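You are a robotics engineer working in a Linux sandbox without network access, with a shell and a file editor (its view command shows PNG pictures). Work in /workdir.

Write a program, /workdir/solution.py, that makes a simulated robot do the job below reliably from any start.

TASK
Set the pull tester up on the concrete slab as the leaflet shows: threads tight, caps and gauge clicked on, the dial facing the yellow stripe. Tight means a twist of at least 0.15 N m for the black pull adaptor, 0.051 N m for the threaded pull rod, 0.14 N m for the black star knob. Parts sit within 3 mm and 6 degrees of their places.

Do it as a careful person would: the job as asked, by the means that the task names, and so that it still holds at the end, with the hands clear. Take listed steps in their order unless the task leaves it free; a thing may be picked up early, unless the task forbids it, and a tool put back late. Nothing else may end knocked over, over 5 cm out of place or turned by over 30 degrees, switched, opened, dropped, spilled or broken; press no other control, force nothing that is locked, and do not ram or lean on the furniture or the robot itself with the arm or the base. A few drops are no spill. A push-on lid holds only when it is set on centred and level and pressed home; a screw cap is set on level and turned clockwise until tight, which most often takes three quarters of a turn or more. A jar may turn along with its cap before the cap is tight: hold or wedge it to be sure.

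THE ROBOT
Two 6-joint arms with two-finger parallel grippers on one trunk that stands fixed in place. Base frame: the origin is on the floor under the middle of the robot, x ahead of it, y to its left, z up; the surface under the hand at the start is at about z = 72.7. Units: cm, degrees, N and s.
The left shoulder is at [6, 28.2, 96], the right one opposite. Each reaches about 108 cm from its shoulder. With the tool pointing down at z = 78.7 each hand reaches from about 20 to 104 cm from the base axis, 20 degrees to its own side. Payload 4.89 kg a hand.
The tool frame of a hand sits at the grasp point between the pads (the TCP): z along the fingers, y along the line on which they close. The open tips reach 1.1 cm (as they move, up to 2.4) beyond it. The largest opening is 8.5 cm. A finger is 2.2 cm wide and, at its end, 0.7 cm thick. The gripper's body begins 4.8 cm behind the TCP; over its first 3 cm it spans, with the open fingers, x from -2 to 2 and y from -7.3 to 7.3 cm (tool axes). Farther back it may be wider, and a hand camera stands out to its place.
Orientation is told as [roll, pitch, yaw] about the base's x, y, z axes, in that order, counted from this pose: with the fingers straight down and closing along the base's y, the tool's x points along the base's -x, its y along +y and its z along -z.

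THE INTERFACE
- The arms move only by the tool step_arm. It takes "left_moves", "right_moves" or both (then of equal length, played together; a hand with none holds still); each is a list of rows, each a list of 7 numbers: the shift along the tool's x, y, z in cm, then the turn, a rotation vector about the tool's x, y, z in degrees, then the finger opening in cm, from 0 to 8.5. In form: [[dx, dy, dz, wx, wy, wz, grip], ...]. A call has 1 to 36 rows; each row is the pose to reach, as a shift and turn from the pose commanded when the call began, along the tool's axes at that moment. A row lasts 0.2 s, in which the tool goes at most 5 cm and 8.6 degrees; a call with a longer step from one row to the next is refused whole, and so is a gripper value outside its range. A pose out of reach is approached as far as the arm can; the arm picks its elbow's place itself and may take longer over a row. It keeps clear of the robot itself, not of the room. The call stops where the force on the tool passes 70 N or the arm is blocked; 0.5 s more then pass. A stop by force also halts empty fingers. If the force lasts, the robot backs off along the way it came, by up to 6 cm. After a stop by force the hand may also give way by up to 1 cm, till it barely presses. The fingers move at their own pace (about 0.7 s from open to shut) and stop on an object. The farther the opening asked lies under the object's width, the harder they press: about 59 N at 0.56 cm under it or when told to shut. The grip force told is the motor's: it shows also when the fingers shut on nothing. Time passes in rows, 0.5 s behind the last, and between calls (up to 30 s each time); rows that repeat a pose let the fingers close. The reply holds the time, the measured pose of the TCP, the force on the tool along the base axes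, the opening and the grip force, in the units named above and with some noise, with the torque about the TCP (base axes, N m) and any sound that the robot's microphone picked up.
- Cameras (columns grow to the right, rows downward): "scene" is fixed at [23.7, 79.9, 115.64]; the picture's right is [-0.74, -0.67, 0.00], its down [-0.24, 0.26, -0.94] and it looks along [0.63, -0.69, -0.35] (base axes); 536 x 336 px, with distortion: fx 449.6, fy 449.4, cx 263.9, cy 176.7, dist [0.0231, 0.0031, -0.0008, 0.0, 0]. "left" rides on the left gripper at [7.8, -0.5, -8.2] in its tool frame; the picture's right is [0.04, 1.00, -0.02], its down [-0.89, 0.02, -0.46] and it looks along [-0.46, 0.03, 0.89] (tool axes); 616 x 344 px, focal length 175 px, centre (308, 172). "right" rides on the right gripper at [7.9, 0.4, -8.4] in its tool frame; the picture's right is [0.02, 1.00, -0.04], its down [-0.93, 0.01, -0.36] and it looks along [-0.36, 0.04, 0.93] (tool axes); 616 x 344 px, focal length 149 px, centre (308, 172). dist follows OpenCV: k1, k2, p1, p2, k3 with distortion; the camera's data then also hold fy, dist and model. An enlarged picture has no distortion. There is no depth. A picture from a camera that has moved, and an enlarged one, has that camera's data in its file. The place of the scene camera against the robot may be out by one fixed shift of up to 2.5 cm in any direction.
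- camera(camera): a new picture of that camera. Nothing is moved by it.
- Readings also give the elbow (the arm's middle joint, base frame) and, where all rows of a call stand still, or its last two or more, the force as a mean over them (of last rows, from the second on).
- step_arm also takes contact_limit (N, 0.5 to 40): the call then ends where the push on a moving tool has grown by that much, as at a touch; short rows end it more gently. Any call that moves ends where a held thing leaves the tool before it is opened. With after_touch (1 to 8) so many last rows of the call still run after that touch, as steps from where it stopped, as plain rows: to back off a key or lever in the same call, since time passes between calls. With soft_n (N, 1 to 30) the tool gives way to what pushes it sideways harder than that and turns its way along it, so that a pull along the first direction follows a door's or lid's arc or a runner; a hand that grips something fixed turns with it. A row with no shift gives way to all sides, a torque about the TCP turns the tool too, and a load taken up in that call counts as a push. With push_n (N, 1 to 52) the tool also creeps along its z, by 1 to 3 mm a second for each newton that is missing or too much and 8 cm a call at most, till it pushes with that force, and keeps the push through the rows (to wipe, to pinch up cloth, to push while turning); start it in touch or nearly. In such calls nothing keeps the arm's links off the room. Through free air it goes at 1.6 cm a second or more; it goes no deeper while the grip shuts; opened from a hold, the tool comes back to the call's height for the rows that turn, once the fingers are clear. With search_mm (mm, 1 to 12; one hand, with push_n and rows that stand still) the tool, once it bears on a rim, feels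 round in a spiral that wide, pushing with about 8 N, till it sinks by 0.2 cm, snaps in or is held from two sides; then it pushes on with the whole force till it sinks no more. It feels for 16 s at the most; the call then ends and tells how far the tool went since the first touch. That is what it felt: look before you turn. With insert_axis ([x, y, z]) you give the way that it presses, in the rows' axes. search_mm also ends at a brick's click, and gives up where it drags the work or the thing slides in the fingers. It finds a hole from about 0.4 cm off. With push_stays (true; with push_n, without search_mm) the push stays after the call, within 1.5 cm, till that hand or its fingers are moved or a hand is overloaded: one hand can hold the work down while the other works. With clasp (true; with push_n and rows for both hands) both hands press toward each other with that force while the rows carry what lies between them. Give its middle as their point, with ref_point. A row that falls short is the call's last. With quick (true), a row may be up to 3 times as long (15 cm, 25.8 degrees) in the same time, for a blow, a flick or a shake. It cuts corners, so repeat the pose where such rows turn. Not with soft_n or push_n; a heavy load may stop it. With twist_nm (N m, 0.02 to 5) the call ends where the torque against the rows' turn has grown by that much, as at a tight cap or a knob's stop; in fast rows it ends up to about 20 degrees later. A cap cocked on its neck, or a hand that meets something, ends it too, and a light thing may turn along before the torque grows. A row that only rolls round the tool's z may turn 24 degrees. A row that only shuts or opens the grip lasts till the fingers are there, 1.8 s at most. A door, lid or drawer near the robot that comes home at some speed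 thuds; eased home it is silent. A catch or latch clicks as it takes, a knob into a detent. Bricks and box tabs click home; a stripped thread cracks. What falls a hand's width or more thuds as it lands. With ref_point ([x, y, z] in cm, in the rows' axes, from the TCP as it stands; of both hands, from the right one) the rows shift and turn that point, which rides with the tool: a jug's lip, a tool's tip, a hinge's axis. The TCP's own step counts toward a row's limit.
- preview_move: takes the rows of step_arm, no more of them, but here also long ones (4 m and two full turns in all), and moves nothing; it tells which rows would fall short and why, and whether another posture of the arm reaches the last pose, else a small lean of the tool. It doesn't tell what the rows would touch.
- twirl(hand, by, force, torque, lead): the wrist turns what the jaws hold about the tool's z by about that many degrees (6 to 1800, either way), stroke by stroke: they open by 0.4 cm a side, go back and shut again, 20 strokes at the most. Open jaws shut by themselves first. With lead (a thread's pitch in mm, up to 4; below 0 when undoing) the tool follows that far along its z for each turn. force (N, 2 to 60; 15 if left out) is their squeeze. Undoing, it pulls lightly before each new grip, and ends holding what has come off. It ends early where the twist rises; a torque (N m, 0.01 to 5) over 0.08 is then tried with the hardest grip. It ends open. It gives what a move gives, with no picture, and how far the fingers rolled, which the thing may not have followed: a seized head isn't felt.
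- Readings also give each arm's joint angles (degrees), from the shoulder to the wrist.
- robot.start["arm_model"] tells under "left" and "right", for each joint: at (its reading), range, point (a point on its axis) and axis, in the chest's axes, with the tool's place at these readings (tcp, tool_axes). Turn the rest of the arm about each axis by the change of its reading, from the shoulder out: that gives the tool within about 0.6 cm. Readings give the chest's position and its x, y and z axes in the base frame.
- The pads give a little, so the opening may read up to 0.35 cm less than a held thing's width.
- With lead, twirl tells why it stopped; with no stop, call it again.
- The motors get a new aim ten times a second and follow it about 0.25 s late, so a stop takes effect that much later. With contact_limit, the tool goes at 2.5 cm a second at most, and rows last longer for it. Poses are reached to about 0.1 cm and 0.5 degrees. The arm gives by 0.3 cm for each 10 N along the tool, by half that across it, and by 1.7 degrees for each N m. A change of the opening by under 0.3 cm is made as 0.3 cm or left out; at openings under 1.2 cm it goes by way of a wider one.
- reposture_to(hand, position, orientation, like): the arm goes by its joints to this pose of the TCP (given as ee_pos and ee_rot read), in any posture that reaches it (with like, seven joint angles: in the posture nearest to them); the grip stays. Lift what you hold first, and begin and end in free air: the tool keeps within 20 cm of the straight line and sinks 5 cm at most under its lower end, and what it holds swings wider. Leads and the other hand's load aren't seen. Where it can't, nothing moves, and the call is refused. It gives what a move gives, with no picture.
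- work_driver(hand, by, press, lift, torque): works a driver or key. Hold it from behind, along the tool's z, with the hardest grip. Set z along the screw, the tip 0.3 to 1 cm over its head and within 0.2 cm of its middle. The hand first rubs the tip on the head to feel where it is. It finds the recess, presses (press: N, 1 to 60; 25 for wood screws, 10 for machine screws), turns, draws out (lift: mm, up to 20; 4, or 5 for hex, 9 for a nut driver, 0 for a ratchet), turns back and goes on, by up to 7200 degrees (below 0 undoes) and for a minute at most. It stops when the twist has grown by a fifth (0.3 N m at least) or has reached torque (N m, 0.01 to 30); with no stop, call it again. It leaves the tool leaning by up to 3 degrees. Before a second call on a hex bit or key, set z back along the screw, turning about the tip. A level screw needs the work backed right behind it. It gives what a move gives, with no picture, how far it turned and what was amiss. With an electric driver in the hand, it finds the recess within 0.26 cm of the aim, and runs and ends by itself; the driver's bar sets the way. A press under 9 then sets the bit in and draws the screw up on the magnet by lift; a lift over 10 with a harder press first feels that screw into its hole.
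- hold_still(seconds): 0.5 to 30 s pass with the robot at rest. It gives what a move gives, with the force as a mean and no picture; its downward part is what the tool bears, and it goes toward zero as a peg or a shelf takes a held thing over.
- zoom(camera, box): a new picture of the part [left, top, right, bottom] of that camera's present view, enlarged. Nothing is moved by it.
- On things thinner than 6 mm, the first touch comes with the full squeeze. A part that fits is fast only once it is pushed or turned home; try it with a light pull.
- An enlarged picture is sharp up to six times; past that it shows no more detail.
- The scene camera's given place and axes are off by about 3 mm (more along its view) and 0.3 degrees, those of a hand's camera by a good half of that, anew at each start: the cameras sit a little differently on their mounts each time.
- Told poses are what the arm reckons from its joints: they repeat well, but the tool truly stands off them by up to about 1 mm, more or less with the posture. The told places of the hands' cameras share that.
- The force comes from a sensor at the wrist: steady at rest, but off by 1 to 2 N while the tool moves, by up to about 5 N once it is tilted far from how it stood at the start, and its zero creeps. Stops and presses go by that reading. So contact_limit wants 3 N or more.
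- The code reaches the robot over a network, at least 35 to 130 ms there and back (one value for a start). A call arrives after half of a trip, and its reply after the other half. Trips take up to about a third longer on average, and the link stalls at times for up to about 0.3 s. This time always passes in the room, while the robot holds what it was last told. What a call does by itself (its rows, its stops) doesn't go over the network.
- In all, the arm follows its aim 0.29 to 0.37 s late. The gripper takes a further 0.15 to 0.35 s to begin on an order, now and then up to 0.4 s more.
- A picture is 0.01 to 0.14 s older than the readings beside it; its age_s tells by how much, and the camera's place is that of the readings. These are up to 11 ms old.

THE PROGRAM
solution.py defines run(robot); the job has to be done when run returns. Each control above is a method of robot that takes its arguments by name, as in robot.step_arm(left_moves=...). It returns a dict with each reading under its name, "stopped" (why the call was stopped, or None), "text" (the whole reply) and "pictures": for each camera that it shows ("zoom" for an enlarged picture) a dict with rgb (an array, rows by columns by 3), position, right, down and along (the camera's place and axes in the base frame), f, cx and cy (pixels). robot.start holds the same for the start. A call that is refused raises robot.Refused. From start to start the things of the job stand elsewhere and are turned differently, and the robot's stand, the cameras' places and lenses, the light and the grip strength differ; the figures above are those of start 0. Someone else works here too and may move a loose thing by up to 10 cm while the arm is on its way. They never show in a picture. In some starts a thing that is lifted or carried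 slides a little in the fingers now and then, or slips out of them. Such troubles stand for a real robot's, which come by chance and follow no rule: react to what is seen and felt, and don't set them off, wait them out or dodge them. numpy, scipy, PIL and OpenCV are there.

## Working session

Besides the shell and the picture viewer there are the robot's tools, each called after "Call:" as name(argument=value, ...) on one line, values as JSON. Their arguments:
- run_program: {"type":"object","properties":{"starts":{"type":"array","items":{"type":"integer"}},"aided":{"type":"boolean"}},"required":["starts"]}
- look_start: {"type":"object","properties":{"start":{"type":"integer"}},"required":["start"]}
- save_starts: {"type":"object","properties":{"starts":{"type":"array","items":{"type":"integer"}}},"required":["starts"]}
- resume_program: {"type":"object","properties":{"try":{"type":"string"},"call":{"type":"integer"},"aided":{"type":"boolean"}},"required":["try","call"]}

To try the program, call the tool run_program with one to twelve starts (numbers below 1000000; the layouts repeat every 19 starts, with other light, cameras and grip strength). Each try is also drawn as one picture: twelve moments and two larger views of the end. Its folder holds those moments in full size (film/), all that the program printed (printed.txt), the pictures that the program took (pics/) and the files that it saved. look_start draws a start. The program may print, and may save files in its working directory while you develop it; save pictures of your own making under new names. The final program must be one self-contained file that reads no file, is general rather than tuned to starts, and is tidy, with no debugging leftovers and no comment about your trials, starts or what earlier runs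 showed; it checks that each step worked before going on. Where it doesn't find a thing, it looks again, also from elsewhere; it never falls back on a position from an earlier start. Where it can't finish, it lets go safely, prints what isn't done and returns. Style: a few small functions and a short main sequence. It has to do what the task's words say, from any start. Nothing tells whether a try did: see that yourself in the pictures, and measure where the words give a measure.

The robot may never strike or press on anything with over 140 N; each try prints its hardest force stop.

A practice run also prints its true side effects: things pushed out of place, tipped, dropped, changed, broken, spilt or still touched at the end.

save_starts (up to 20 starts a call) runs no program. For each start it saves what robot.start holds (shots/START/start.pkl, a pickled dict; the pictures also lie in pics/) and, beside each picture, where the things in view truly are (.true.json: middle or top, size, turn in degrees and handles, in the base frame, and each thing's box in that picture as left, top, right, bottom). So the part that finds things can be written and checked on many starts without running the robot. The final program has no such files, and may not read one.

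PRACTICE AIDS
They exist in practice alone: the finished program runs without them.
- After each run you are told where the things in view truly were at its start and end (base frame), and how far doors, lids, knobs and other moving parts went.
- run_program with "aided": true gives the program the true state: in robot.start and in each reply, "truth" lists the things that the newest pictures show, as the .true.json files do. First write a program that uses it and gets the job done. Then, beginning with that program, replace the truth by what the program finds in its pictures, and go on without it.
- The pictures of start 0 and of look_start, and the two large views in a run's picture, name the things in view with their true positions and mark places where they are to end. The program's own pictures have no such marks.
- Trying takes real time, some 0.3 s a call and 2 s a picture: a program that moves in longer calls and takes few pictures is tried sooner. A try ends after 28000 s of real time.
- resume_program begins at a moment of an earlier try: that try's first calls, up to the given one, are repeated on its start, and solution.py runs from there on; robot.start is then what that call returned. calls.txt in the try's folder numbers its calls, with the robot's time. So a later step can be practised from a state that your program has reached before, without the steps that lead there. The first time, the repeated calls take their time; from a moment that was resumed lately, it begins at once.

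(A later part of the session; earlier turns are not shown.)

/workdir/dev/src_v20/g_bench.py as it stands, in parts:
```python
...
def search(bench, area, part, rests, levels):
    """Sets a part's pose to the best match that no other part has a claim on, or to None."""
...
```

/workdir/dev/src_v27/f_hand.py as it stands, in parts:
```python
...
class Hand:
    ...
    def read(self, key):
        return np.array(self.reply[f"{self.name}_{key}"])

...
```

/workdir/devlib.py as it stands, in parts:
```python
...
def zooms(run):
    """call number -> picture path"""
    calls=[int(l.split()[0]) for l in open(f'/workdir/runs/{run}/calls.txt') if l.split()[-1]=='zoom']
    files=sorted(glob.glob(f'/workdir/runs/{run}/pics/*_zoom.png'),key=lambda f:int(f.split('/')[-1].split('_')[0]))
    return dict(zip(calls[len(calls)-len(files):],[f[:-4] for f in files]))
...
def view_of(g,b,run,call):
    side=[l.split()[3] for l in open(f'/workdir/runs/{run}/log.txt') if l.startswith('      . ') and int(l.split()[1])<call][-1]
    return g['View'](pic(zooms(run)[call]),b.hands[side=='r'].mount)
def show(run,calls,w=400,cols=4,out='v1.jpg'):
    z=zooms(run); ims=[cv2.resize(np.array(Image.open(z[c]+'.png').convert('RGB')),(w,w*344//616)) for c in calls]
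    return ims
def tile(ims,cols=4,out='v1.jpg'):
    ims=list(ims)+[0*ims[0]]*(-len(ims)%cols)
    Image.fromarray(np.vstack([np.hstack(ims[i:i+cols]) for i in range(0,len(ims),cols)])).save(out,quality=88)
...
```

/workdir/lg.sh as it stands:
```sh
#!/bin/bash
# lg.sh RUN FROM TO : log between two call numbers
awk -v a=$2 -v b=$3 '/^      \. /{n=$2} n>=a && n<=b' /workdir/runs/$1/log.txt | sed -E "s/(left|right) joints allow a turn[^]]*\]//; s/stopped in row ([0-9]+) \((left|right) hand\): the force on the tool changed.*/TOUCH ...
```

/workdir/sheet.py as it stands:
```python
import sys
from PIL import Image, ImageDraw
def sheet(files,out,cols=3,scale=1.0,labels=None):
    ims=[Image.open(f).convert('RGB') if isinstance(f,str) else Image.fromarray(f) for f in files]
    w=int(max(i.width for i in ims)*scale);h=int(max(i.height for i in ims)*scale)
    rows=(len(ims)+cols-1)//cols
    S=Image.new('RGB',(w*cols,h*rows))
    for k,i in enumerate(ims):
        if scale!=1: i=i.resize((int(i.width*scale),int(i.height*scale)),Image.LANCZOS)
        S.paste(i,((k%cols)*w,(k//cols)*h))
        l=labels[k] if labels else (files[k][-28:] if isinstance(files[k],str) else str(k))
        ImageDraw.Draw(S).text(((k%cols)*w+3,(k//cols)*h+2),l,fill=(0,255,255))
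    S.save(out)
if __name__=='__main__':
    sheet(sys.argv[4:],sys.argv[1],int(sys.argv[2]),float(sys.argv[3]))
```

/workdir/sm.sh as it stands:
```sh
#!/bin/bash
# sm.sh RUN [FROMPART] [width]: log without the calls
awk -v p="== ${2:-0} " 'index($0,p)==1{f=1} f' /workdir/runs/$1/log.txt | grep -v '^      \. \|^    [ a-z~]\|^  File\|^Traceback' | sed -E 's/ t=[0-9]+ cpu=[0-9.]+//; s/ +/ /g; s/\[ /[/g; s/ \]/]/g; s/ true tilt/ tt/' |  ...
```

Call:
run_program(starts=[1,4,6,7,10,11,13,14,16,17], aided=true)

```text
start 1: the program ran to its end; ended at 1356 s after 648 calls; force stops 0; side effects: none; picture: runs/027_start1/film.png
truly, at the start (base frame, cm): tester foot plate middle [40.7, 12.5, 73.2], turned -99.0 degrees; red tester bridge middle [52.5, 25.9, 73.7], turned -101.0 degrees; blue load cell middle [61.8, 11.7, 74.0], turned -161.0 degrees; tester leg middle [59.9, -27.7, 78.7], turned 24.0 degrees; bearing washer middle [52.6, -30.0, 74.5], turned -76.0 degrees; tester leg middle [61.2, -32.8, 78.7], turned -52.0 degrees; bearing washer middle [54.1, -36.0, 74.5], turned 94.0 degrees; brass ball cage middle [55.7, -42.0, 74.6], turned -60.0 degrees; black pull adaptor middle [79.3, -12.2, 74.2], turned 80.0 degrees; threaded pull rod middle [62.5, -37.9, 80.0], turned -76.0 degrees; black star knob middle [38.7, -46.0, 74.2], turned 154.0 degrees; load gauge middle [46.7, -34.7, 74.6], turned 97.0 degrees; black leg cap middle [42.3, -7.6, 73.5], turned 17.0 degrees; black leg cap middle [75.8, -27.7, 73.5], turned 135.0 degrees; concrete test slab middle [57.7, -8.4, 76.3], turned -61.0 degrees; tester parts board middle [54.1, -38.0, 73.9], turned -76.0 degrees
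truly, at the end (base frame, cm): tester foot plate middle [57.8, -8.4, 78.9], turned -62.0 degrees; red tester bridge middle [57.8, -8.4, 86.1], turned 117.0 degrees; blue load cell middle [55.6, -9.5, 87.9], turned -63.0 degrees; tester leg middle [54.8, -2.6, 83.0], turned 41.0 degrees; bearing washer middle [57.8, -8.5, 89.5], turned -48.0 degrees; tester leg middle [60.8, -14.2, 83.0], turned -67.0 degrees; bearing washer middle [57.8, -8.5, 90.5], turned 131.0 degrees; brass ball cage middle [57.8, -8.5, 90.0], turned -11.0 degrees; black pull adaptor middle [57.8, -8.5, 79.9], turned -18.0 degrees; threaded pull rod middle [57.8, -8.5, 86.2], turned -146.0 degrees; black star knob middle [57.8, -8.5, 92.3], turned -6.0 degrees; load gauge middle [52.6, -11.1, 91.6], turned -63.0 degrees; black leg cap middle [60.8, -14.2, 87.4], turned -30.0 degrees; black leg cap middle [54.8, -2.6, 87.4], turned 117.0 degrees; tester parts board middle [54.1, -38.0, 73.9], turned -76.0 degrees

start 4: the program ran to its end; ended at 1396 s after 650 calls; force stops 0; side effects: none; picture: runs/027_start4/film.png
truly, at the start (base frame, cm): tester foot plate middle [48.3, 31.7, 74.0], turned -85.0 degrees; red tester bridge middle [69.1, 31.6, 74.5], turned 129.0 degrees; blue load cell middle [80.9, 28.1, 74.8], turned 179.0 degrees; tester leg middle [69.7, -16.4, 80.0], turned -11.0 degrees; bearing washer middle [63.6, -25.8, 75.4], turned 103.0 degrees; tester leg middle [71.3, -21.9, 80.0], turned 117.0 degrees; bearing washer middle [65.5, -32.3, 75.4], turned -71.0 degrees; brass ball cage middle [61.8, -19.2, 75.5], turned 103.0 degrees; black pull adaptor middle [48.2, 4.1, 75.1], turned -133.0 degrees; threaded pull rod middle [72.9, -27.5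, 81.4], turned -65.0 degrees; black star knob middle [50.0, -14.5, 75.1], turned -76.0 degrees; load gauge middle [97.4, -12.8, 74.5], turned -104.0 degrees; black leg cap middle [96.2, -18.7, 74.3], turned 173.0 degrees; black leg cap middle [51.6, -7.4, 74.3], turned 48.0 degrees; tester parts board middle [63.7, -27.9, 74.8], turned -74.0 degrees; concrete test slab middle [65.0, 5.7, 77.4], turned -80.0 degrees
truly, at the end (base frame, cm): tester foot plate middle [65.0, 5.7, 80.3], turned -79.0 degrees; red tester bridge middle [64.9, 5.7, 88.1], turned 100.0 degrees; blue load cell middle [62.3, 5.3, 90.1], turned -80.0 degrees; tester leg middle [66.3, -1.3, 84.7], turned 38.0 degrees; bearing washer middle [65.0, 5.7, 93.0], turned 128.0 degrees; tester leg middle [63.6, 12.7, 84.7], turned -167.0 degrees; bearing washer middle [64.9, 5.7, 91.9], turned -42.0 degrees; brass ball cage middle [65.0, 5.7, 92.4], turned 131.0 degrees; black pull adaptor middle [65.0, 5.7, 81.4], turned -63.0 degrees; threaded pull rod middle [65.0, 5.7, 88.3], turned -112.0 degrees; black star knob middle [65.0, 5.7, 95.0], turned 31.0 degrees; load gauge middle [58.6, 4.6, 94.2], turned -79.0 degrees; black leg cap middle [66.3, -1.3, 89.6], turned 173.0 degrees; black leg cap middle [63.6, 12.7, 89.6], turned 68.0 degrees

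start 6: the program ran to its end; ended at 1513 s after 675 calls; force stops 0; side effects: none; picture: runs/027_start6/film.png
truly, at the start (base frame, cm): tester foot plate middle [48.4, 27.9, 74.3], turned 62.0 degrees; red tester bridge middle [61.3, 33.8, 74.8], turned -77.0 degrees; blue load cell middle [77.3, 23.4, 75.2], turned -89.0 degrees; tester leg middle [75.6, -25.8, 80.4], turned 5.0 degrees; bearing washer middle [65.8, -15.5, 75.8], turned 107.0 degrees; tester leg middle [74.9, -19.9, 80.4], turned 92.0 degrees; bearing washer middle [66.6, -22.5, 75.8], turned -100.0 degrees; brass ball cage middle [67.4, -29.4, 75.8], turned 101.0 degrees; black pull adaptor middle [51.9, -38.6, 75.4], turned 19.0 degrees; threaded pull rod middle [74.3, -14.1, 81.9], turned 100.0 degrees; black star knob middle [57.5, -23.5, 76.4], turned -135.0 degrees; load gauge middle [63.1, -42.8, 74.9], turned -101.0 degrees; black leg cap middle [53.3, -1.6, 74.6], turned -164.0 degrees; black leg cap middle [46.9, -11.3, 74.6], turned -129.0 degrees; concrete test slab middle [66.1, 4.5, 77.7], turned -84.0 degrees; tester parts board middle [66.3, -24.7, 75.1], turned -84.0 degrees
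truly, at the end (base frame, cm): tester foot plate middle [66.1, 4.4, 80.7], turned -83.0 degrees; red tester bridge middle [66.2, 4.5, 88.7], turned -83.0 degrees; blue load cell middle [63.3, 4.1, 90.8], turned -83.0 degrees; tester leg middle [67.0, -2.7, 85.2], turned 59.0 degrees; bearing washer middle [66.1, 4.5, 92.6], turned 73.0 degrees; tester leg middle [65.3, 11.6, 85.2], turned 100.0 degrees; bearing washer middle [66.0, 4.5, 93.7], turned -84.0 degrees; brass ball cage middle [66.1, 4.5, 93.2], turned 128.0 degrees; black pull adaptor middle [66.1, 4.5, 81.8], turned -85.0 degrees; threaded pull rod middle [66.1, 4.5, 88.9], turned 119.0 degrees; black star knob middle [66.1, 4.5, 95.7], turned 165.0 degrees; load gauge middle [59.5, 3.7, 94.9], turned -83.0 degrees; black leg cap middle [65.3, 11.6, 90.2], turned 156.0 degrees; black leg cap middle [67.0, -2.7, 90.2], turned -101.0 degrees

start 7: the program ran to its end; ended at 1502 s after 741 calls; force stops 0; side effects: none; picture: runs/027_start7/film.png
truly, at the start (base frame, cm): tester foot plate middle [43.0, 30.6, 73.1], turned -120.0 degrees; red tester bridge middle [56.0, 37.4, 73.5], turned -107.0 degrees; blue load cell middle [69.9, 30.9, 73.9], turned -114.0 degrees; tester leg middle [69.4, -14.3, 78.8], turned 126.0 degrees; bearing washer middle [61.1, -21.1, 74.4], turned 106.0 degrees; tester leg middle [69.1, -25.4, 78.8], turned 116.0 degrees; bearing washer middle [60.9, -27.7, 74.4], turned 106.0 degrees; brass ball cage middle [61.3, -14.6, 74.5], turned 96.0 degrees; black pull adaptor middle [46.5, 14.2, 74.1], turned 68.0 degrees; threaded pull rod middle [69.2, -19.8, 80.2], turned 48.0 degrees; black star knob middle [57.6, -39.2, 74.1], turned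 -50.0 degrees; load gauge middle [44.0, -28.1, 73.6], turned -110.0 degrees; black leg cap middle [42.3, -9.6, 73.3], turned 150.0 degrees; black leg cap middle [43.6, -14.9, 73.3], turned 72.0 degrees; tester parts board middle [60.6, -23.1, 73.8], turned -92.0 degrees; concrete test slab middle [63.4, 7.2, 76.3], turned -75.0 degrees
truly, at the end (base frame, cm): tester foot plate middle [63.4, 7.0, 79.1], turned 105.0 degrees; red tester bridge middle [63.4, 7.1, 86.6], turned 105.0 degrees; blue load cell middle [61.0, 6.5, 88.6], turned -75.0 degrees; tester leg middle [65.2, 0.4, 83.4], turned 170.0 degrees; bearing washer middle [63.5, 7.1, 90.3], turned 127.0 degrees; tester leg middle [61.7, 13.7, 83.4], turned 175.0 degrees; bearing washer middle [63.5, 7.0, 91.4], turned 134.0 degrees; brass ball cage middle [63.4, 7.0, 90.8], turned 105.0 degrees; black pull adaptor middle [63.4, 7.0, 80.2], turned 118.0 degrees; threaded pull rod middle [63.4, 7.0, 86.8], turned 73.0 degrees; black star knob middle [63.4, 7.0, 93.2], turned -87.0 degrees; load gauge middle [57.4, 5.6, 92.5], turned -75.0 degrees; black leg cap middle [61.7, 13.7, 88.1], turned -178.0 degrees; black leg cap middle [65.2, 0.4, 88.1], turned 107.0 degrees; tester parts board middle [60.6, -23.1, 73.8], turned -92.0 degrees

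start 10: the program ran to its end; ended at 1552 s after 722 calls; force stops 0; side effects: none; picture: runs/027_start10/film.png
truly, at the start (base frame, cm): tester foot plate middle [55.5, 40.2, 74.3], turned -90.0 degrees; red tester bridge middle [68.1, 53.4, 74.8], turned -108.0 degrees; blue load cell middle [79.9, 37.5, 75.1], turned -85.0 degrees; tester leg middle [84.3, -6.0, 80.2], turned 81.0 degrees; bearing washer middle [76.6, -13.9, 75.7], turned -86.0 degrees; tester leg middle [84.8, -11.7, 80.2], turned 87.0 degrees; bearing washer middle [77.2, -20.6, 75.7], turned -90.0 degrees; brass ball cage middle [76.1, -7.2, 75.7], turned 109.0 degrees; black pull adaptor middle [60.5, -35.8, 75.3], turned 41.0 degrees; threaded pull rod middle [85.2, -17.3, 81.6], turned -85.0 degrees; black star knob middle [57.1, -7.4, 75.3], turned 131.0 degrees; load gauge middle [79.7, -32.7, 74.8], turned -44.0 degrees; black leg cap middle [56.9, -20.9, 74.5], turned 40.0 degrees; black leg cap middle [98.7, -19.3, 74.5], turned 44.0 degrees; tester parts board middle [76.3, -16.0, 75.1], turned -85.0 degrees; concrete test slab middle [73.5, 15.4, 77.6], turned -73.0 degrees
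truly, at the end (base frame, cm): tester foot plate middle [73.5, 15.5, 80.5], turned 107.0 degrees; red tester bridge middle [73.6, 15.5, 88.2], turned 107.0 degrees; blue load cell middle [71.0, 14.7, 90.2], turned -73.0 degrees; tester leg middle [75.7, 8.8, 84.8], turned 129.0 degrees; bearing washer middle [73.5, 15.5, 93.0], turned -68.0 degrees; tester leg middle [71.5, 22.2, 84.8], turned 119.0 degrees; bearing washer middle [73.6, 15.5, 91.9], turned -66.0 degrees; brass ball cage middle [73.6, 15.5, 92.5], turned 128.0 degrees; black pull adaptor middle [73.5, 15.5, 81.6], turned 26.0 degrees; threaded pull rod middle [73.5, 15.5, 88.4], turned 138.0 degrees; black star knob middle [73.5, 15.5, 95.0], turned -112.0 degrees; load gauge middle [67.4, 13.6, 94.2], turned -72.0 degrees; black leg cap middle [71.5, 22.2, 89.7], turned -6.0 degrees; black leg cap middle [75.7, 8.8, 89.7], turned 86.0 degrees

start 11: the program ran to its end; ended at 2031 s after 970 calls; force stops 0; side effects: none; picture: runs/027_start11/film.png
truly, at the start (base frame, cm): tester foot plate middle [28.9, 19.5, 73.2], turned -121.0 degrees; red tester bridge middle [47.8, 34.5, 73.6], turned -44.0 degrees; blue load cell middle [39.2, 48.9, 74.0], turned -106.0 degrees; tester leg middle [55.9, -19.1, 78.6], turned -125.0 degrees; bearing washer middle [48.3, -9.3, 74.5], turned -91.0 degrees; tester leg middle [55.9, -13.9, 78.6], turned -89.0 degrees; bearing washer middle [48.4, -21.5, 74.5], turned 79.0 degrees; brass ball cage middle [48.4, -15.4, 74.5], turned -89.0 degrees; black pull adaptor middle [56.3, 10.0, 74.2], turned 178.0 degrees; threaded pull rod middle [55.8, -8.7, 79.9], turned 151.0 degrees; black star knob middle [40.9, -15.3, 75.0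], turned 9.0 degrees; load gauge middle [27.7, -28.9, 73.7], turned -179.0 degrees; black leg cap middle [71.6, 2.1, 73.5], turned 59.0 degrees; black leg cap middle [34.2, -36.6, 73.5], turned -135.0 degrees; concrete test slab middle [43.6, 9.5, 76.2], turned -99.0 degrees; pull tester leaflet middle [71.9, 32.7, 86.4], turned -91.0 degrees
truly, at the end (base frame, cm): tester foot plate middle [43.6, 9.4, 78.9], turned -99.0 degrees; red tester bridge middle [43.6, 9.3, 85.9], turned -99.0 degrees; blue load cell middle [41.3, 9.7, 87.7], turned -99.0 degrees; tester leg middle [42.6, 3.0, 82.8], turned -100.0 degrees; bearing washer middle [43.6, 9.4, 89.3], turned -73.0 degrees; tester leg middle [44.6, 15.7, 82.8], turned -105.0 degrees; bearing washer middle [43.6, 9.4, 90.3], turned -4.0 degrees; brass ball cage middle [43.6, 9.4, 89.8], turned -147.0 degrees; black pull adaptor middle [43.6, 9.4, 79.8], turned -90.0 degrees; threaded pull rod middle [43.6, 9.4, 86.1], turned 90.0 degrees; black star knob middle [43.6, 9.4, 92.0], turned 106.0 degrees; load gauge middle [37.9, 10.3, 91.3], turned -99.0 degrees; black leg cap middle [42.6, 3.0, 87.2], turned 66.0 degrees; black leg cap middle [44.6, 15.7, 87.2], turned -90.0 degrees; concrete test slab middle [43.6, 9.4, 76.2], turned -98.0 degrees; tester parts board middle [47.9, -17.3, 73.9], turned -89.0 degrees

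start 13: the program ran to its end; ended at 1666 s after 823 calls; force stops 0; side effects: none; picture: runs/027_start13/film.png
truly, at the start (base frame, cm): tester foot plate middle [60.6, 31.2, 74.3], turned 110.0 degrees; red tester bridge middle [74.1, 32.7, 74.8], turned -47.0 degrees; blue load cell middle [89.7, 47.3, 75.1], turned 170.0 degrees; tester leg middle [78.1, -18.1, 80.4], turned 45.0 degrees; bearing washer middle [69.4, -13.0, 75.7], turned -83.0 degrees; tester leg middle [78.3, -23.9, 80.4], turned 157.0 degrees; bearing washer middle [69.6, -19.9, 75.7], turned 97.0 degrees; brass ball cage middle [69.8, -26.9, 75.8], turned 92.0 degrees; black pull adaptor middle [101.6, -26.6, 75.3], turned -149.0 degrees; threaded pull rod middle [77.9, -12.2, 81.8], turned 178.0 degrees; black star knob middle [75.1, -41.0, 75.3], turned -12.0 degrees; load gauge middle [90.8, 0.7, 74.8], turned 143.0 degrees; black leg cap middle [93.2, -16.5, 74.5], turned -85.0 degrees; black leg cap middle [59.0, -13.6, 75.5], turned -133.0 degrees; tester parts board middle [69.1, -22.1, 75.1], turned -88.0 degrees; concrete test slab middle [76.3, 7.2, 77.7], turned -92.0 degrees
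truly, at the end (base frame, cm): tester foot plate middle [76.3, 7.3, 80.7], turned 88.0 degrees; red tester bridge middle [76.4, 7.3, 88.6], turned -92.0 degrees; blue load cell middle [73.6, 7.4, 90.7], turned -92.0 degrees; tester leg middle [76.6, 14.5, 85.2], turned 44.0 degrees; bearing washer middle [76.3, 7.2, 92.5], turned -76.0 degrees; tester leg middle [76.1, 0.0, 85.2], turned -162.0 degrees; bearing washer middle [76.3, 7.2, 93.6], turned 121.0 degrees; brass ball cage middle [76.4, 7.2, 93.0], turned 104.0 degrees; black pull adaptor middle [76.3, 7.2, 81.8], turned -100.0 degrees; threaded pull rod middle [76.3, 7.2, 88.8], turned 140.0 degrees; black star knob middle [76.3, 7.2, 95.6], turned -126.0 degrees; load gauge middle [69.8, 7.5, 94.8], turned -93.0 degrees; black leg cap middle [76.1, 0.0, 90.1], turned -48.0 degrees; black leg cap middle [76.6, 14.5, 90.1], turned -142.0 degrees

start 14: the program ran to its end; ended at 1414 s after 650 calls; force stops 0; side effects: none; picture: runs/027_start14/film.png
truly, at the start (base frame, cm): tester foot plate middle [52.2, 34.5, 74.3], turned 32.0 degrees; red tester bridge middle [46.0, -1.8, 74.8], turned 103.0 degrees; blue load cell middle [60.7, 18.7, 75.2], turned 179.0 degrees; tester leg middle [65.1, -39.0, 80.3], turned -124.0 degrees; bearing washer middle [56.0, -36.8, 75.7], turned -79.0 degrees; tester leg middle [63.9, -33.4, 80.3], turned -86.0 degrees; bearing washer middle [57.5, -43.4, 75.7], turned 83.0 degrees; brass ball cage middle [54.6, -30.1, 75.8], turned 85.0 degrees; black pull adaptor middle [40.0, -44.0, 75.4], turned -91.0 degrees; threaded pull rod middle [62.6, -27.8, 81.7], turned 7.0 degrees; black star knob middle [62.3, -58.7, 75.4], turned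 39.0 degrees; load gauge middle [79.3, -37.3, 74.9], turned -164.0 degrees; black leg cap middle [41.7, -25.6, 74.6], turned -17.0 degrees; black leg cap middle [55.2, -48.3, 75.5], turned 76.0 degrees; concrete test slab middle [62.0, -9.0, 77.7], turned -92.0 degrees; tester parts board middle [56.0, -38.9, 75.1], turned -77.0 degrees
truly, at the end (base frame, cm): tester foot plate middle [62.0, -9.0, 80.6], turned -91.0 degrees; red tester bridge middle [62.0, -9.0, 88.4], turned 89.0 degrees; blue load cell middle [59.2, -8.9, 90.4], turned -92.0 degrees; tester leg middle [61.8, -16.1, 85.0], turned -73.0 degrees; bearing washer middle [61.9, -9.0, 93.3], turned -65.0 degrees; tester leg middle [62.2, -1.9, 85.0], turned -16.0 degrees; bearing washer middle [62.0, -9.0, 92.2], turned 118.0 degrees; brass ball cage middle [61.9, -9.0, 92.7], turned 84.0 degrees; black pull adaptor middle [61.9, -9.0, 81.7], turned 46.0 degrees; threaded pull rod middle [61.9, -9.0, 88.6], turned -131.0 degrees; black star knob middle [61.9, -9.0, 95.2], turned -176.0 degrees; load gauge middle [55.4, -8.8, 94.5], turned -92.0 degrees; black leg cap middle [61.8, -16.1, 89.9], turned 67.0 degrees; black leg cap middle [62.2, -1.9, 89.9], turned 107.0 degrees; tester parts board middle [56.0, -38.9, 75.1], turned -77.0 degrees

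start 16: the program ran to its end; ended at 1472 s after 667 calls; force stops 0; side effects: none; picture: runs/027_start16/film.png
truly, at the start (base frame, cm): tester foot plate middle [49.2, 28.7, 74.5], turned -81.0 degrees; red tester bridge middle [70.4, 37.6, 75.0], turned 77.0 degrees; blue load cell middle [45.2, 45.1, 75.3], turned 171.0 degrees; tester leg middle [72.8, -20.2, 80.1], turned -88.0 degrees; bearing washer middle [64.9, -20.9, 75.9], turned 80.0 degrees; tester leg middle [72.9, -25.6, 80.1], turned -87.0 degrees; bearing washer middle [65.3, -33.7, 75.9], turned 97.0 degrees; brass ball cage middle [65.1, -27.3, 75.9], turned -88.0 degrees; black pull adaptor middle [54.2, -9.1, 75.5], turned 21.0 degrees; threaded pull rod middle [73.1, -31.0, 81.5], turned -88.0 degrees; black star knob middle [48.3, -36.2, 75.5], turned -19.0 degrees; load gauge middle [84.9, -16.4, 75.0], turned -127.0 degrees; black leg cap middle [47.3, -8.4, 74.8], turned -71.0 degrees; black leg cap middle [50.0, -16.0, 74.8], turned 179.0 degrees; concrete test slab middle [66.0, 10.1, 77.7], turned -65.0 degrees; tester parts board middle [64.7, -29.3, 75.3], turned -88.0 degrees
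truly, at the end (base frame, cm): tester foot plate middle [66.0, 10.1, 80.4], turned -66.0 degrees; red tester bridge middle [65.9, 10.0, 87.8], turned -66.0 degrees; blue load cell middle [63.6, 9.0, 89.7], turned -66.0 degrees; tester leg middle [63.2, 16.2, 84.6], turned -61.0 degrees; bearing washer middle [65.9, 10.1, 91.3], turned 98.0 degrees; tester leg middle [68.7, 4.0, 84.6], turned -23.0 degrees; bearing washer middle [66.0, 10.1, 92.4], turned 127.0 degrees; brass ball cage middle [66.0, 10.1, 91.8], turned -50.0 degrees; black pull adaptor middle [65.9, 10.1, 81.5], turned -153.0 degrees; threaded pull rod middle [65.9, 10.1, 88.0], turned -154.0 degrees; black star knob middle [65.9, 10.1, 94.2], turned 162.0 degrees; load gauge middle [60.4, 7.5, 93.5], turned -66.0 degrees; black leg cap middle [63.2, 16.2, 89.2], turned -55.0 degrees; black leg cap middle [68.7, 4.0, 89.2], turned -128.0 degrees

start 17: the program ran to its end; ended at 1896 s after 996 calls; force stops 0; side effects: none; picture: runs/027_start17/film.png
truly, at the start (base frame, cm): tester foot plate middle [36.8, 22.7, 72.8], turned 85.0 degrees; red tester bridge middle [52.7, 31.3, 73.3], turned -108.0 degrees; blue load cell middle [63.5, 38.3, 73.6], turned 56.0 degrees; tester leg middle [62.6, -15.3, 78.1], turned 51.0 degrees; bearing washer middle [56.0, -9.6, 74.1], turned -81.0 degrees; tester leg middle [61.8, -20.3, 78.1], turned 39.0 degrees; bearing washer middle [55.0, -15.5, 74.1], turned -79.0 degrees; brass ball cage middle [54.1, -21.5, 74.1], turned 72.0 degrees; black pull adaptor middle [45.0, 16.4, 73.8], turned -18.0 degrees; threaded pull rod middle [63.4, -10.2, 79.4], turned -175.0 degrees; black star knob middle [47.3, -40.9, 73.8],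 turned 51.0 degrees; load gauge middle [59.1, -35.8, 73.3], turned 87.0 degrees; black leg cap middle [37.8, -11.2, 73.1], turned -95.0 degrees; black leg cap middle [41.7, 6.9, 73.1], turned 63.0 degrees; concrete test slab middle [62.4, 11.3, 75.8], turned -132.0 degrees; pull tester leaflet middle [88.8, 23.1, 85.9], turned -85.0 degrees
truly, at the end (base frame, cm): tester foot plate middle [62.4, 11.3, 78.4], turned -133.0 degrees; red tester bridge middle [62.4, 11.4, 85.3], turned -133.0 degrees; blue load cell middle [60.8, 13.0, 87.1], turned -134.0 degrees; tester leg middle [66.7, 15.9, 82.3], turned 102.0 degrees; bearing washer middle [62.4, 11.3, 89.7], turned -75.0 degrees; tester leg middle [58.1, 6.7, 82.3], turned 59.0 degrees; bearing washer middle [62.4, 11.3, 88.7], turned -67.0 degrees; brass ball cage middle [62.4, 11.3, 89.2], turned 107.0 degrees; black pull adaptor middle [62.4, 11.3, 79.4], turned 73.0 degrees; threaded pull rod middle [62.4, 11.3, 85.5], turned 46.0 degrees; black star knob middle [62.4, 11.3, 91.4], turned 162.0 degrees; load gauge middle [36.9, -5.5, 73.3], turned 75.0 degrees; black leg cap middle [66.7, 15.9, 86.7], turned -93.0 degrees; black leg cap middle [58.1, 6.7, 86.7], turned 96.0 degrees; tester parts board middle [54.3, -17.3, 73.5], turned -99.0 degrees
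```

```bash
cd /workdir && cat > tr.sh <<'E'
#!/bin/bash
# tr.sh NNN : troubles of a batch
for d in /workdir/runs/$1_*; do echo "${d##*/}: $(grep -E '^(The |Giving|Looking|END)' $d/log.txt | sed 's/The pull tester is set up./OK/; s/END done//' | uniq -c | sed -E 's/^ +1 //; s/^ +//' | tr '\n' ' ')"; done
E
chmod +x tr.sh; ./tr.sh 027; ./sm.sh 027_start17 13 200 | head -70
```

```text
027_start1: OK  
027_start10: The star knob: it slipped out of the fingers. OK  
027_start11: 2 The bridge: it slipped out of the fingers. 2 The load cell: it slipped out of the fingers. OK  
027_start13: The foot plate: it slipped out of the fingers. The ball cage: it has slid too far in the fingers. OK  
027_start14: OK  
027_start16: OK  
027_start17: The ball cage: it has slid too far in the fingers. 8 The gauge: it didn't click. Giving up, since the gauge can't be put in place. Not in place: gauge.  
027_start4: OK  
027_start6: OK  
027_start7: The ball cage: it has slid too far in the fingers. The gauge: the right hand fell short of its goal. OK  
== 13 gauge call 660 t=1461.1
 plan_seating [660] gauge right grasp [-1.39 -0. 0.7] pick [60.89 -35.74 74.61] yaw -0.6 tilt 35.0 put [59.19 14.37 92.45] yaw 137.4 tilt 55.0
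 inspect [664] gauge q [0.67 0.67 0.11] [60.19 -35.83 73.22] yaw -3.2 tilt 90.0 err [0.03 0.02 -0.08] tt 90
 sight_load [674] gauge q [0.56 0.56 0.56] [0. 0. 0.] [-0. 0. -0.] err [0.09 0.2 0.01] tt 9
 lower [680] True off [-0.4 -0.38 0.34]
 follow_slab [686] right q 0.59 moved [-0.01 -0.01] -0.16 err [(([-0.02, 0.12]), (-0.8))]
The gauge: it didn't click.
 follow_slab [723] left q 0.13 moved [-0.06 -0.] 0.36 err [(([-0.08, 0.12]), (-0.4))]
 follow_slab [726] left q 0.51 moved [0.02 -0.02] -0.30 err [(([-0.06, 0.1]), (-0.7))]
 follow_slab [729] left q 0.41 moved [-0.03 -0.] 0.08 err [(([-0.09, 0.1]), (-0.6))]
The gauge: it didn't click.
 follow_slab [762] left q 0.11 moved [0.01 0.01] 0.21 err [(([-0.08, 0.11]), (-0.4))]
 follow_slab [765] left q 0.51 moved [0.01 -0.02] -0.31 err [(([-0.07, 0.09]), (-0.7))]
 follow_slab [768] left q 0.41 moved [0.01 0.01] 0.13 err [(([-0.07, 0.1]), (-0.6))]
The gauge: it didn't click.
 follow_slab [803] left q 0.12 moved [-0.02 0.02] 0.16 err [(([-0.08, 0.12]), (-0.4))]
 follow_slab [806] left q 0.52 moved [0. -0.03] -0.26 err [(([-0.08, 0.09]), (-0.7))]
 follow_slab [809] left q 0.41 moved [-0.01 0.01] 0.07 err [(([-0.1, 0.1]), (-0.6))]
The gauge: it didn't click.
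 follow_slab [844] left q 0.11 moved [0.02 0.01] 0.22 err [(([-0.08, 0.11]), (-0.4))]
 follow_slab [847] left q 0.50 moved [0.01 -0.02] -0.28 err [(([-0.07, 0.08]), (-0.7))]
 follow_slab [850] left q 0.42 moved [-0. 0.01] 0.03 err [(([-0.07, 0.09]), (-0.6))]
The gauge: it didn't click.
 follow_slab [884] left q 0.12 moved [-0.02 0.03] 0.23 err [(([-0.09, 0.12]), (-0.4))]
 follow_slab [887] left q 0.52 moved [0.03 -0.01] -0.26 err [(([-0.06, 0.11]), (-0.7))]
 follow_slab [890] left q 0.41 moved [-0.04 -0.03] -0.02 err [(([-0.1 , 0.08]), (-0.7))]
The gauge: it didn't click.
 follow_slab [925] left q 0.12 moved [0.01 0.03] 0.30 err [(([-0.08, 0.11]), (-0.4))]
 follow_slab [928] left q 0.51 moved [0.03 -0.] -0.29 err [(([-0.05, 0.11]), (-0.7))]
 follow_slab [931] left q 0.41 moved [-0.05 -0.01] 0.02 err [(([-0.1 , 0.09]), (-0.7))]
The gauge: it didn't click.
 follow_slab [964] left q 0.11 moved [0.01 0.] 0.28 err [(([-0.09, 0.1]), (-0.4))]
 follow_slab [967] left q 0.54 moved [0.02 -0.01] -0.30 err [(([-0.07, 0.09]), (-0.7))]
 follow_slab [970] left q 0.42 moved [-0. 0.01] 0.01 err [(([-0.08, 0.1]), (-0.7))]
The gauge: it didn't click.
 persist !! the gauge can't be put in place [992] fits [0.11 0.54 0.42]
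Giving up, since the gauge can't be put in place. Not in place: gauge.
END done
```

```bash
cd /workdir && ./lg.sh 027_start17 665 693 210
```

```text
665 1471.1 r  [60.87,-35.85,77.77] [0.0,35.0,-3.0] F [-0.3,0.7,0.8] T 0.01 g 6.28 0.1 
666 1473.7 r {'contact_limit': 6} [60.9,-35.85,74.62] [0.1,35.0,-3.0] F [0.2,0.5,1.1] T 0.01 g 6.28 0.0 
667 1475.7 r  [60.88,-35.86,74.67] [0.2,34.9,-3.0] F [1.5,0.9,3.1] T -0.01 g 4.64 35.2 
669 1477.8 r  [60.85,-35.84,77.66] [-0.1,35.3,-3.1] F [-0.3,0.4,-0.7] T -0.02 g 4.64 36.0 
670 1480.3 r  [60.88,-35.73,107.58] [-0.1,35.3,-3.1] F [0.2,0.6,-0.3] T 0.01 g 4.64 35.4 
671 1485.1 r  [59.58,7.88,107.51] [25.0,-46.5,108.0] F [-0.5,-1.1,0.1] T -0.12 g 4.56 34.6 
672 1486.7 r  [59.36,14.42,107.5] [0.1,-55.1,137.2] F [-0.3,-1.4,0.1] T -0.13 g 4.56 34.5 
673 1488.3 r  [59.26,14.32,95.67] [0.2,-55.1,137.1] F [-0.6,-1.0,0.6] T -0.11 g 4.56 34.0 
  sight_load [674 t=1488 cpu=2.8] gauge q [0.56 0.56 0.56]  [0. 0. 0.] [-0.  0. -0.] err [0.09 0.2  0.01] true tilt 9
675 1492.6 r  [59.19,14.28,93.97] [0.2,-55.1,137.1] F [-0.4,-1.1,0.5] T -0.1 g 4.56 33.6 
676 1494.5 r {'contact_limit': 8} [59.21,14.32,93.61] [0.2,-55.2,137.1] F [-0.6,-0.9,3.1] T -0.09 g 4.56 34.2  TOUCH
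677 1495.9 r {'contact_limit': 8} [59.21,14.32,93.61] [0.1,-55.2,137.1] F [-0.1,-0.9,2.5] T -0.1 g 4.56 34.2  TOUCH
678 1503.5 r {'push_n': 8,'search_mm': 4} [58.88,13.94,92.53] [1.2,-55.4,136.7] F [-0.5,-0.9,2.2] T -0.08 g 4.56 34.1  the right tool went since the first touch: [-0.35,-0.36,-1.05] stopped in row 3 (right hand
679 1504.7 r  [58.86,13.96,92.62] [1.2,-55.4,136.7] F [-0.4,-0.9,0.5] T -0.1 g 4.56 33.8 
680 1505.9 r {'contact_limit': 8} [58.83,13.95,92.79] [-0.1,-55.0,137.3] F [-0.5,-1.0,0.3] T -0.08 g 4.56 34.0 
  lower [680 t=1506 cpu=0.0] True off [-0.4  -0.38  0.34]
681 1507.9 r  [58.88,13.97,92.77] [-0.1,-55.0,137.3] F [-0.3,-1.2,1.2] T -0.09 g 6.2 0.0 
682 1509.7 r  [58.88,13.94,97.82] [-0.1,-55.0,137.3] F [-0.2,-1.4,0.7] T -0.14 g 6.16 0.1  heard: thud
683 1510.9 r  [58.92,13.95,100.39] [-0.1,-55.0,137.3] F [-0.3,-1.2,0.8] T -0.12 g 6.16 0.1 
684 1515.8 r  [58.17,15.33,100.39] [0.2,-0.2,47.5] F [0.6,0.8,0.2] T 0.01 g 0.0 28.3 
685 1516.9 r  [58.14,15.32,98.47] [0.2,-0.2,47.5] F [1.1,0.8,0.6] T 0.02 g 0.0 28.8 
  follow_slab [686 t=1517 cpu=0.3] right q 0.59 moved [-0.01 -0.01] -0.16 err [(([-0.02, 0.12]),(-0.8))]
687 1518.5 r  [58.14,15.34,98.48] [-0.3,0.1,47.6] F [1.3,1.0,0.1] T 0.02 g 0.0 28.4 
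688 1519.9 r  [58.14,15.33,98.48] [-0.3,0.1,47.5] F [1.2,0.9,0.2] T 0.03 g 0.0 28.7 
689 1523.3 r {'contact_limit': 4} [58.15,15.3,96.08] [0.2,-0.2,47.0] F [0.3,1.0,0.3] T 0.02 g 0.0 29.0 
690 1524.3 r  [58.15,15.31,95.89] [0.2,-0.2,47.0] F [0.5,0.9,0.3] T 0.02 g 0.0 28.9 
691 1525.3 r  [58.14,15.3,95.7] [0.2,-0.2,47.1] F [0.7,0.9,0.2] T 0.02 g 0.0 28.1 
692 1526.3 r  [58.14,15.3,95.49] [0.2,-0.2,47.0] F [1.2,1.2,0.5] T 0.03 g 0.0 28.4 
693 1527.3 r  [58.13,15.3,95.26] [0.2,-0.2,47.0] F [0.4,1.4,0.3] T 0.02 g 0.0 29.0 
```

```bash
cd /workdir && python3 -c "
from devlib import *
z=zooms('027_start17'); print([c for c in z if 660<c<730])
tile(show('027_start17',[c for c in z if 660<c<690],w=480),cols=2)"
```

```text
[664, 668, 674, 686, 715, 718, 720, 723, 726, 729]
```

View /workdir/v1.jpg

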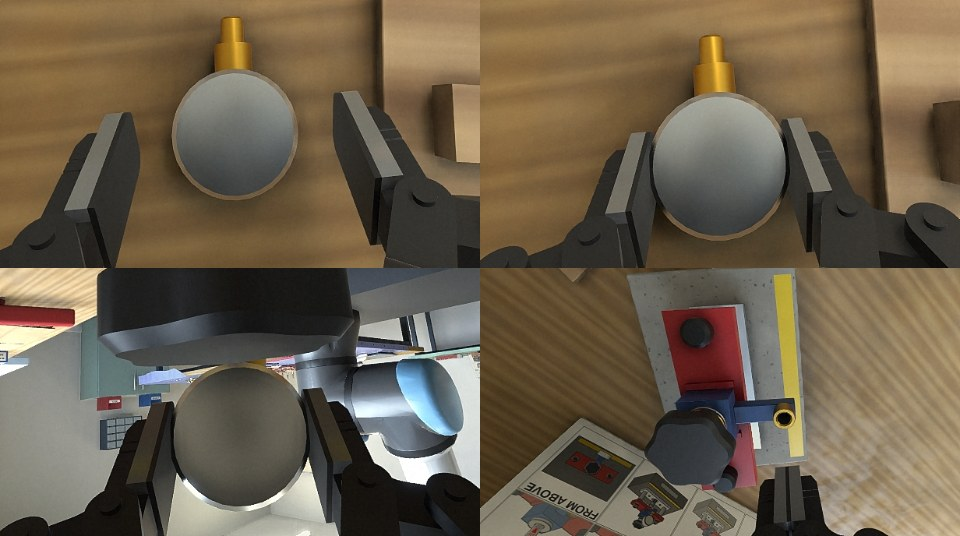

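```bash
cd /workdir && cat > t22.py <<'E'
import glob,re,sys
import numpy as np
for f in sorted(glob.glob('runs/02[2-7]*/log.txt')):
    L=open(f).read().split('\n'); size=[]
    for i,l in enumerate(L):
        m=re.search(r'measure_slab.* size ([\d.]+) mount',l)
        if m: size.append(float(m.group(1)))
        if l.startswith('  inspect [') and 'gauge' in l: j=i
        if l.startswith('  plan_') and 'gauge' in l: p=re.findall(r'tilt (\d+)',l)+re.findall(r'grasp (\[.*?\])',l)
        if l.startswith('  sight_load [') and 'gauge' in l and size:
            g=[(float(m.group(1)),float(m.group(2))) for m in (re.search(r' g ([\d.]+) ([\d.]+)',x) for x in L[j:i]) if m]
            g=[x for x in g if x[1]>10]
            lo=next((x for x in L[i:i+25] if x.startswith('  lower')),'')
            print(f.split('/')[1][1:].replace('_start','.'),*p,f"w {5*np.mean(size):.2f}",g[0],g[-1][0],re.sub(' +',' ',l[l.index(' q '):]).replace('[0. 0. 0.]','').replace('true tilt','tt'),re.sub(' +',' ',lo[lo.find('] ')+1:]))
E
python3 t22.py | sed -E 's/ +/ /g; s/\[-? ?-?0\. +-?0\. +-?0\.\]//g' | cut -c1-170
```

```text
22.10 0 0 [-1.12 0. -0.31] w 5.15 (5.17, 83.6) 5.17 q [0.78 0.69 0.72]  err [-0.13 -0.06 -0.03] tt 91 True off [ 0.03 -0.05 0.1 ]
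22.10 34 55 [-1.11 0. 0.47] w 5.15 (5.17, 83.6) 5.17 q [0.63 0.63 0.63]  err [-0.06 0.03 0.12] tt 0 True off [-0.29 0.04 0.13]
22.11 20 20 [-1.41 -0.29 0.42] w 4.69 (4.65, 73.0) 4.65 q [0.67 0.6 0.66] err [-0. 0.04 0.01] tt 90 True off [ 0.08 -0.01 0.07]
22.11 29 60 [-1.3 0. 0.47] w 4.69 (4.69, 73.0) 4.69 q [0.62 0.62 0.62] err [ 0.03 -0.03 0.03] tt 0 True off [-0.02 -0.03 0.11]
22.13 15 15 [-1.26 0.19 -0.28] w 5.33 (5.28, 68.3) 5.28 q [0.79 0.67 0.67]  err [-0.13 0.02 -0.05] tt 92 True off [-0.06 0.01 0.18]
22.13 34 55 [-0.87 0. 0.29] w 5.33 (5.32, 69.4) 5.32 q [0.65 0.63 0.63] SLID [0.03 0.01 0.16] [-0.04 -1.45 0.05] err [-0.08 -0.03 -0.07] tt 0 True off [0.04 0.03 0.04]
22.2 0 0 [-1.04 0. -0.32] w 5.37 (5.36, 52.8) 5.36 q [0.7 0.66 0.68]  err [-0.11 0.02 -0.12] tt 90 True off [0.01 0.03 0.02]
22.2 34 55 [-1.06 0. 0.42] w 5.37 (5.36, 52.0) 5.36 q [0.66 0.65 0.65] err [-0.04 -0.05 -0.06] tt 1 True off [-0.01 -0.02 -0.07]
22.5 0 0 [-1.3 -0. -0.28] w 4.63 (4.64, 59.1) 4.64 q [0.74 0.67 0.76]  err [-0.05 -0.05 0.01] tt 87 True off [-0.06 -0.02 0.02]
22.5 35 55 [-1.24 0. 0.59] w 4.63 (4.64, 59.3) 4.64 q [0.68 0.67 0.65]  err [-0.17 -0.1 -0.06] tt 0 True off [-0.14 -0.02 -0.09]
22.6 0 0 [-1.06 0. -0. ] w 5.33 (5.29, 79.0) 5.29 q [0.69 0.43 0.62] SLID [-0.01 -0.01 -0.07] [ 0.02 -0.01 0.05] err [ 0. -0.01 -0.02] tt 90 True off [ 0.07 -0.03 0.06]
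22.6 35 55 [-1.07 -0. 0.43] w 5.33 (5.36, 79.3) 5.36 q [0.59 0.59 0.59]  err [ 0.04 -0.01 -0.04] tt 0 True off [-0.03 -0.02 0.06]
22.7 0 0 [-1.17 0. -0.3 ] w 5.03 (5.04, 42.2) 5.04 q [0.79 0.7 0.76]  err [-0.12 -0.07 -0.08] tt 90 True off [-0. -0. 0.01]
22.7 35 55 [-1.14 0. 0.5 ] w 5.03 (5.04, 42.3) 5.04 q [0.64 0.62 0.62]  err [-0. -0.03 0.01] tt 0 True off [ 0.1 -0. 0.1]
26.0 40 40 [-1.21 -0.88 0.51] w 5.11 (5.05, 58.0) 5.05 q [0.5 0.52 0.52]  err [ 0.17 0.21 -0.04] tt 90 True off [-0.01 0.01 -0.01]
26.0 35 55 [-1.12 0. 0.48] w 5.11 (5.21, 57.8) 5.21 q [0.61 0.61 0.61]  err [0.03 0.08 0.21] tt 4 True off [ 0.09 -0.01 0.35]
26.12 5 5 [-1.06 -0. -0.41] w 5.30 (5.31, 90.5) 5.31 q [0.55 0.62 0.62]  err [-0.04 -0.03 -0.05] tt 91 True off [0.04 0.02 0.07]
26.12 34 55 [-1.07 0. 0.43] w 5.30 (5.39, 91.9) 5.39 q [0.58 0.58 0.58]  err [-0.07 -0.01 0.03] tt 3 True off [ 0.02 -0.08 0.31]
26.15 35 55 [-1.11 0. 0.47] w 5.17 (5.16, 48.4) 5.16 q [0.45 0.46 0.46] SLID [ 0.12 -0.02 0.16] [-0.02 1.07 -0. ] err [ 0.14 0.13 -0.06] tt 4 True off [ 0.2 0.11 -0.05]
26.18 35 55 [-1.4 0. 0.7] w 4.61 (4.65, 33.6) 4.65 q [0.64 0.63 0.64]  err [0.14 0.02 0.02] tt 3 True off [0.11 0.03 0.24]
26.2 0 0 [-1.04 0. -0.32] w 5.36 (5.4, 52.3) 5.4 q [0.65 0.67 0.67]  err [-0.19 -0.12 -0.06] tt 92 True off [ 0.02 -0.01 0.13]
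26.2 34 55 [-0.86 0. 0.28] w 5.36 (5.36, 51.8) 5.36 q [0.49 0.49 0.5 ]  err [-0.17 0.1 0.04] tt 5 True off [-0.14 0.24 -0.05]
26.3 35 55 [-1.23 0. 0.58] w 4.68 (4.69, 87.7) 4.69 q [0.64 0.64 0.65]  err [0.01 0.02 0.11] tt 1 True off [0.01 0.07 0.26]
26.5 0 0 [-1.3 0. -0.28] w 4.64 (4.64, 59.2) 4.64 q [0.68 0.78 0.78] SLID [-0.02 0.03 0.06] [-0.01 -0.77 -0.01] err [-0.05 0.01 -0.08] tt 87 True off [ 0.01 0.06 -0.03]
26.5 35 55 [-1.39 0. 0.7 ] w 4.64 (4.64, 58.6) 4.64 q [0.68 0.68 0.66]  err [-0.01 0.01 0.05] tt 0 True off [0.02 0.04 0.29]
26.8 35 55 [-1.19 0. 0.55] w 4.83 (4.83, 63.4) 4.83 q [0.62 0.62 0.62] SLID [-0.12 -0. 0.02] [-0.04 -2.68 0.04] err [0.13 0.04 0.02] tt 0 True off [0.04 0.08 0.27]
26.9 10 10 [-1.02 0. -0.5 ] w 5.38 (5.4, 73.0) 5.4 q [0.72 0.76 0.76]  err [-0.04 -0.02 0.07] tt 88 True off [ 0.01 -0.02 0.04]
26.9 25 65 [-1.17 -0. 0.22] w 5.38 (5.4, 73.1) 5.4 q [0.7 0.7 0.7]  err [-0.02 -0.02 0.04] tt 0 True off [0.04 0.04 0.27]
27.1 35 55 [-1.37 0. 0.67] w 4.75 (4.76, 91.3) 4.76 q [0.67 0.67 0.66]  err [-0.02 0.05 0.02] tt 0 True off [ 0.01 -0.02 0.33]
27.10 0 0 [-1.12 0. -0.31] w 5.16 (5.17, 84.2) 5.17 q [0.72 0.72 0.72]  err [-0.09 0.03 0. ] tt 91 True off [-0.02 0.03 0.09]
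27.10 35 55 [-1.11 -0. 0.47] w 5.16 (5.17, 84.4) 5.17 q [0.62 0.61 0.59]  err [-0.04 -0.03 0.02] tt 0 True off [-0.05 0.06 0.28]
27.11 20 20 [-1.41 -0.29 0.42] w 4.69 (4.65, 73.7) 4.65 q [0.66 0.68 0.67]  err [-0.02 -0.01 0.04] tt 90 True off [0.03 0.01 0.02]
27.11 30 60 [-1.46 -0. 0.56] w 4.69 (4.69, 73.5) 4.69 q [0.49 0.51 0.51]  err [-0.01 0.04 0.04] tt 4 True off [0.03 0.27 0.21]
27.13 15 15 [-1.26 0.19 -0.28] w 5.32 (5.28, 67.9) 5.24 q [0.27 0.46 0.58] SLID [-0.16 -0.01 0.59] [0.01 3.7 0.02] err [-0.11 0.01 -0.1 ] tt 88 True off [ 0.04 -0.02 0.09
27.13 35 55 [-1.07 -0. 0.43] w 5.32 (5.43, 68.9) 5.37 q [0.52 0.5 0.45] SLID [0.09 0.01 0.34] [ 0.01 1.03 -0. ] err [-0.11 -0.06 -0.04] tt 6 True off [ 0.09 -0.33 0.26]
27.14 35 55 [-1.27 0. 0.57] w 5.22 (5.25, 64.8) 5.25 q [0.64 0.64 0.64]  err [-0.04 -0.05 -0.03] tt 0 True off [-0.01 0.01 0.26]
27.16 35 55 [-1.34 -0. 0.64] w 4.91 (4.93, 64.4) 4.93 q [0.58 0.56 0.56]  err [0.04 0.04 0.04] tt 0 True off [ 0.02 -0.04 0.29]
27.17 35 55 [-1.39 -0. 0.7 ] w 4.63 (4.64, 35.2) 4.56 q [0.56 0.56 0.56]  err [0.09 0.2 0.01] tt 9 True off [-0.4 -0.38 0.34]
27.4 35 55 [-1.27 0. 0.57] w 5.22 (5.25, 47.2) 5.25 q [0.63 0.63 0.63]  err [0.07 0.05 0.07] tt 0 True off [0.06 0.02 0.35]
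27.6 0 0 [-1.05 0. 0. ] w 5.34 (5.29, 78.7) 5.29 q [0.6 0.61 0.61]  err [-0.05 -0.05 -0.03] tt 90 True off [ 0.04 -0. 0.01]
27.6 35 55 [-1.24 0. 0.55] w 5.34 (5.36, 79.1) 5.36 q [0.61 0.61 0.6 ]  err [ 0.05 0. -0.05] tt 0 True off [-0.07 -0.03 0.27]
27.7 0 0 [-1.17 0. -0.3 ] w 5.02 (5.04, 42.7) 5.04 q [0.74 0.78 0.79]  err [-0.12 -0.09 -0.01] tt 91 True off [ 0.03 -0. 0.06]
27.7 35 55 [-1.15 0. 0.5 ] w 5.02 (5.04, 42.5) 5.04 q [0.65 0.64 0.62]  err [-0.08 0.03 -0. ] tt 0 True off [0.02 0.08 0.31]
```

```bash
cd /workdir && cat > t23.py <<'E'
from devlib import *
import re
ims=[]
for run in ['026_start0','026_start12','026_start2','027_start11','027_start13','026_start18']:
    L=[l for l in open(f'runs/{run}/log.txt') if l.startswith('  sight_load [') and 'gauge' in l]
    c=int(re.search(r'\[(\d+)',L[-1]).group(1)); z=sorted(zooms(run)); i=z.index(c)
    for im in show(run,z[i-1:i+1],w=560):
        im=np.ascontiguousarray(im[:,130:430]); cv2.putText(im,run[1:3]+'.'+run[9:],(3,15),0,.5,(0,255,0),1); ims.append(im)
tile(ims,cols=4)
E
python3 t23.py
```

```text
(no output)
```

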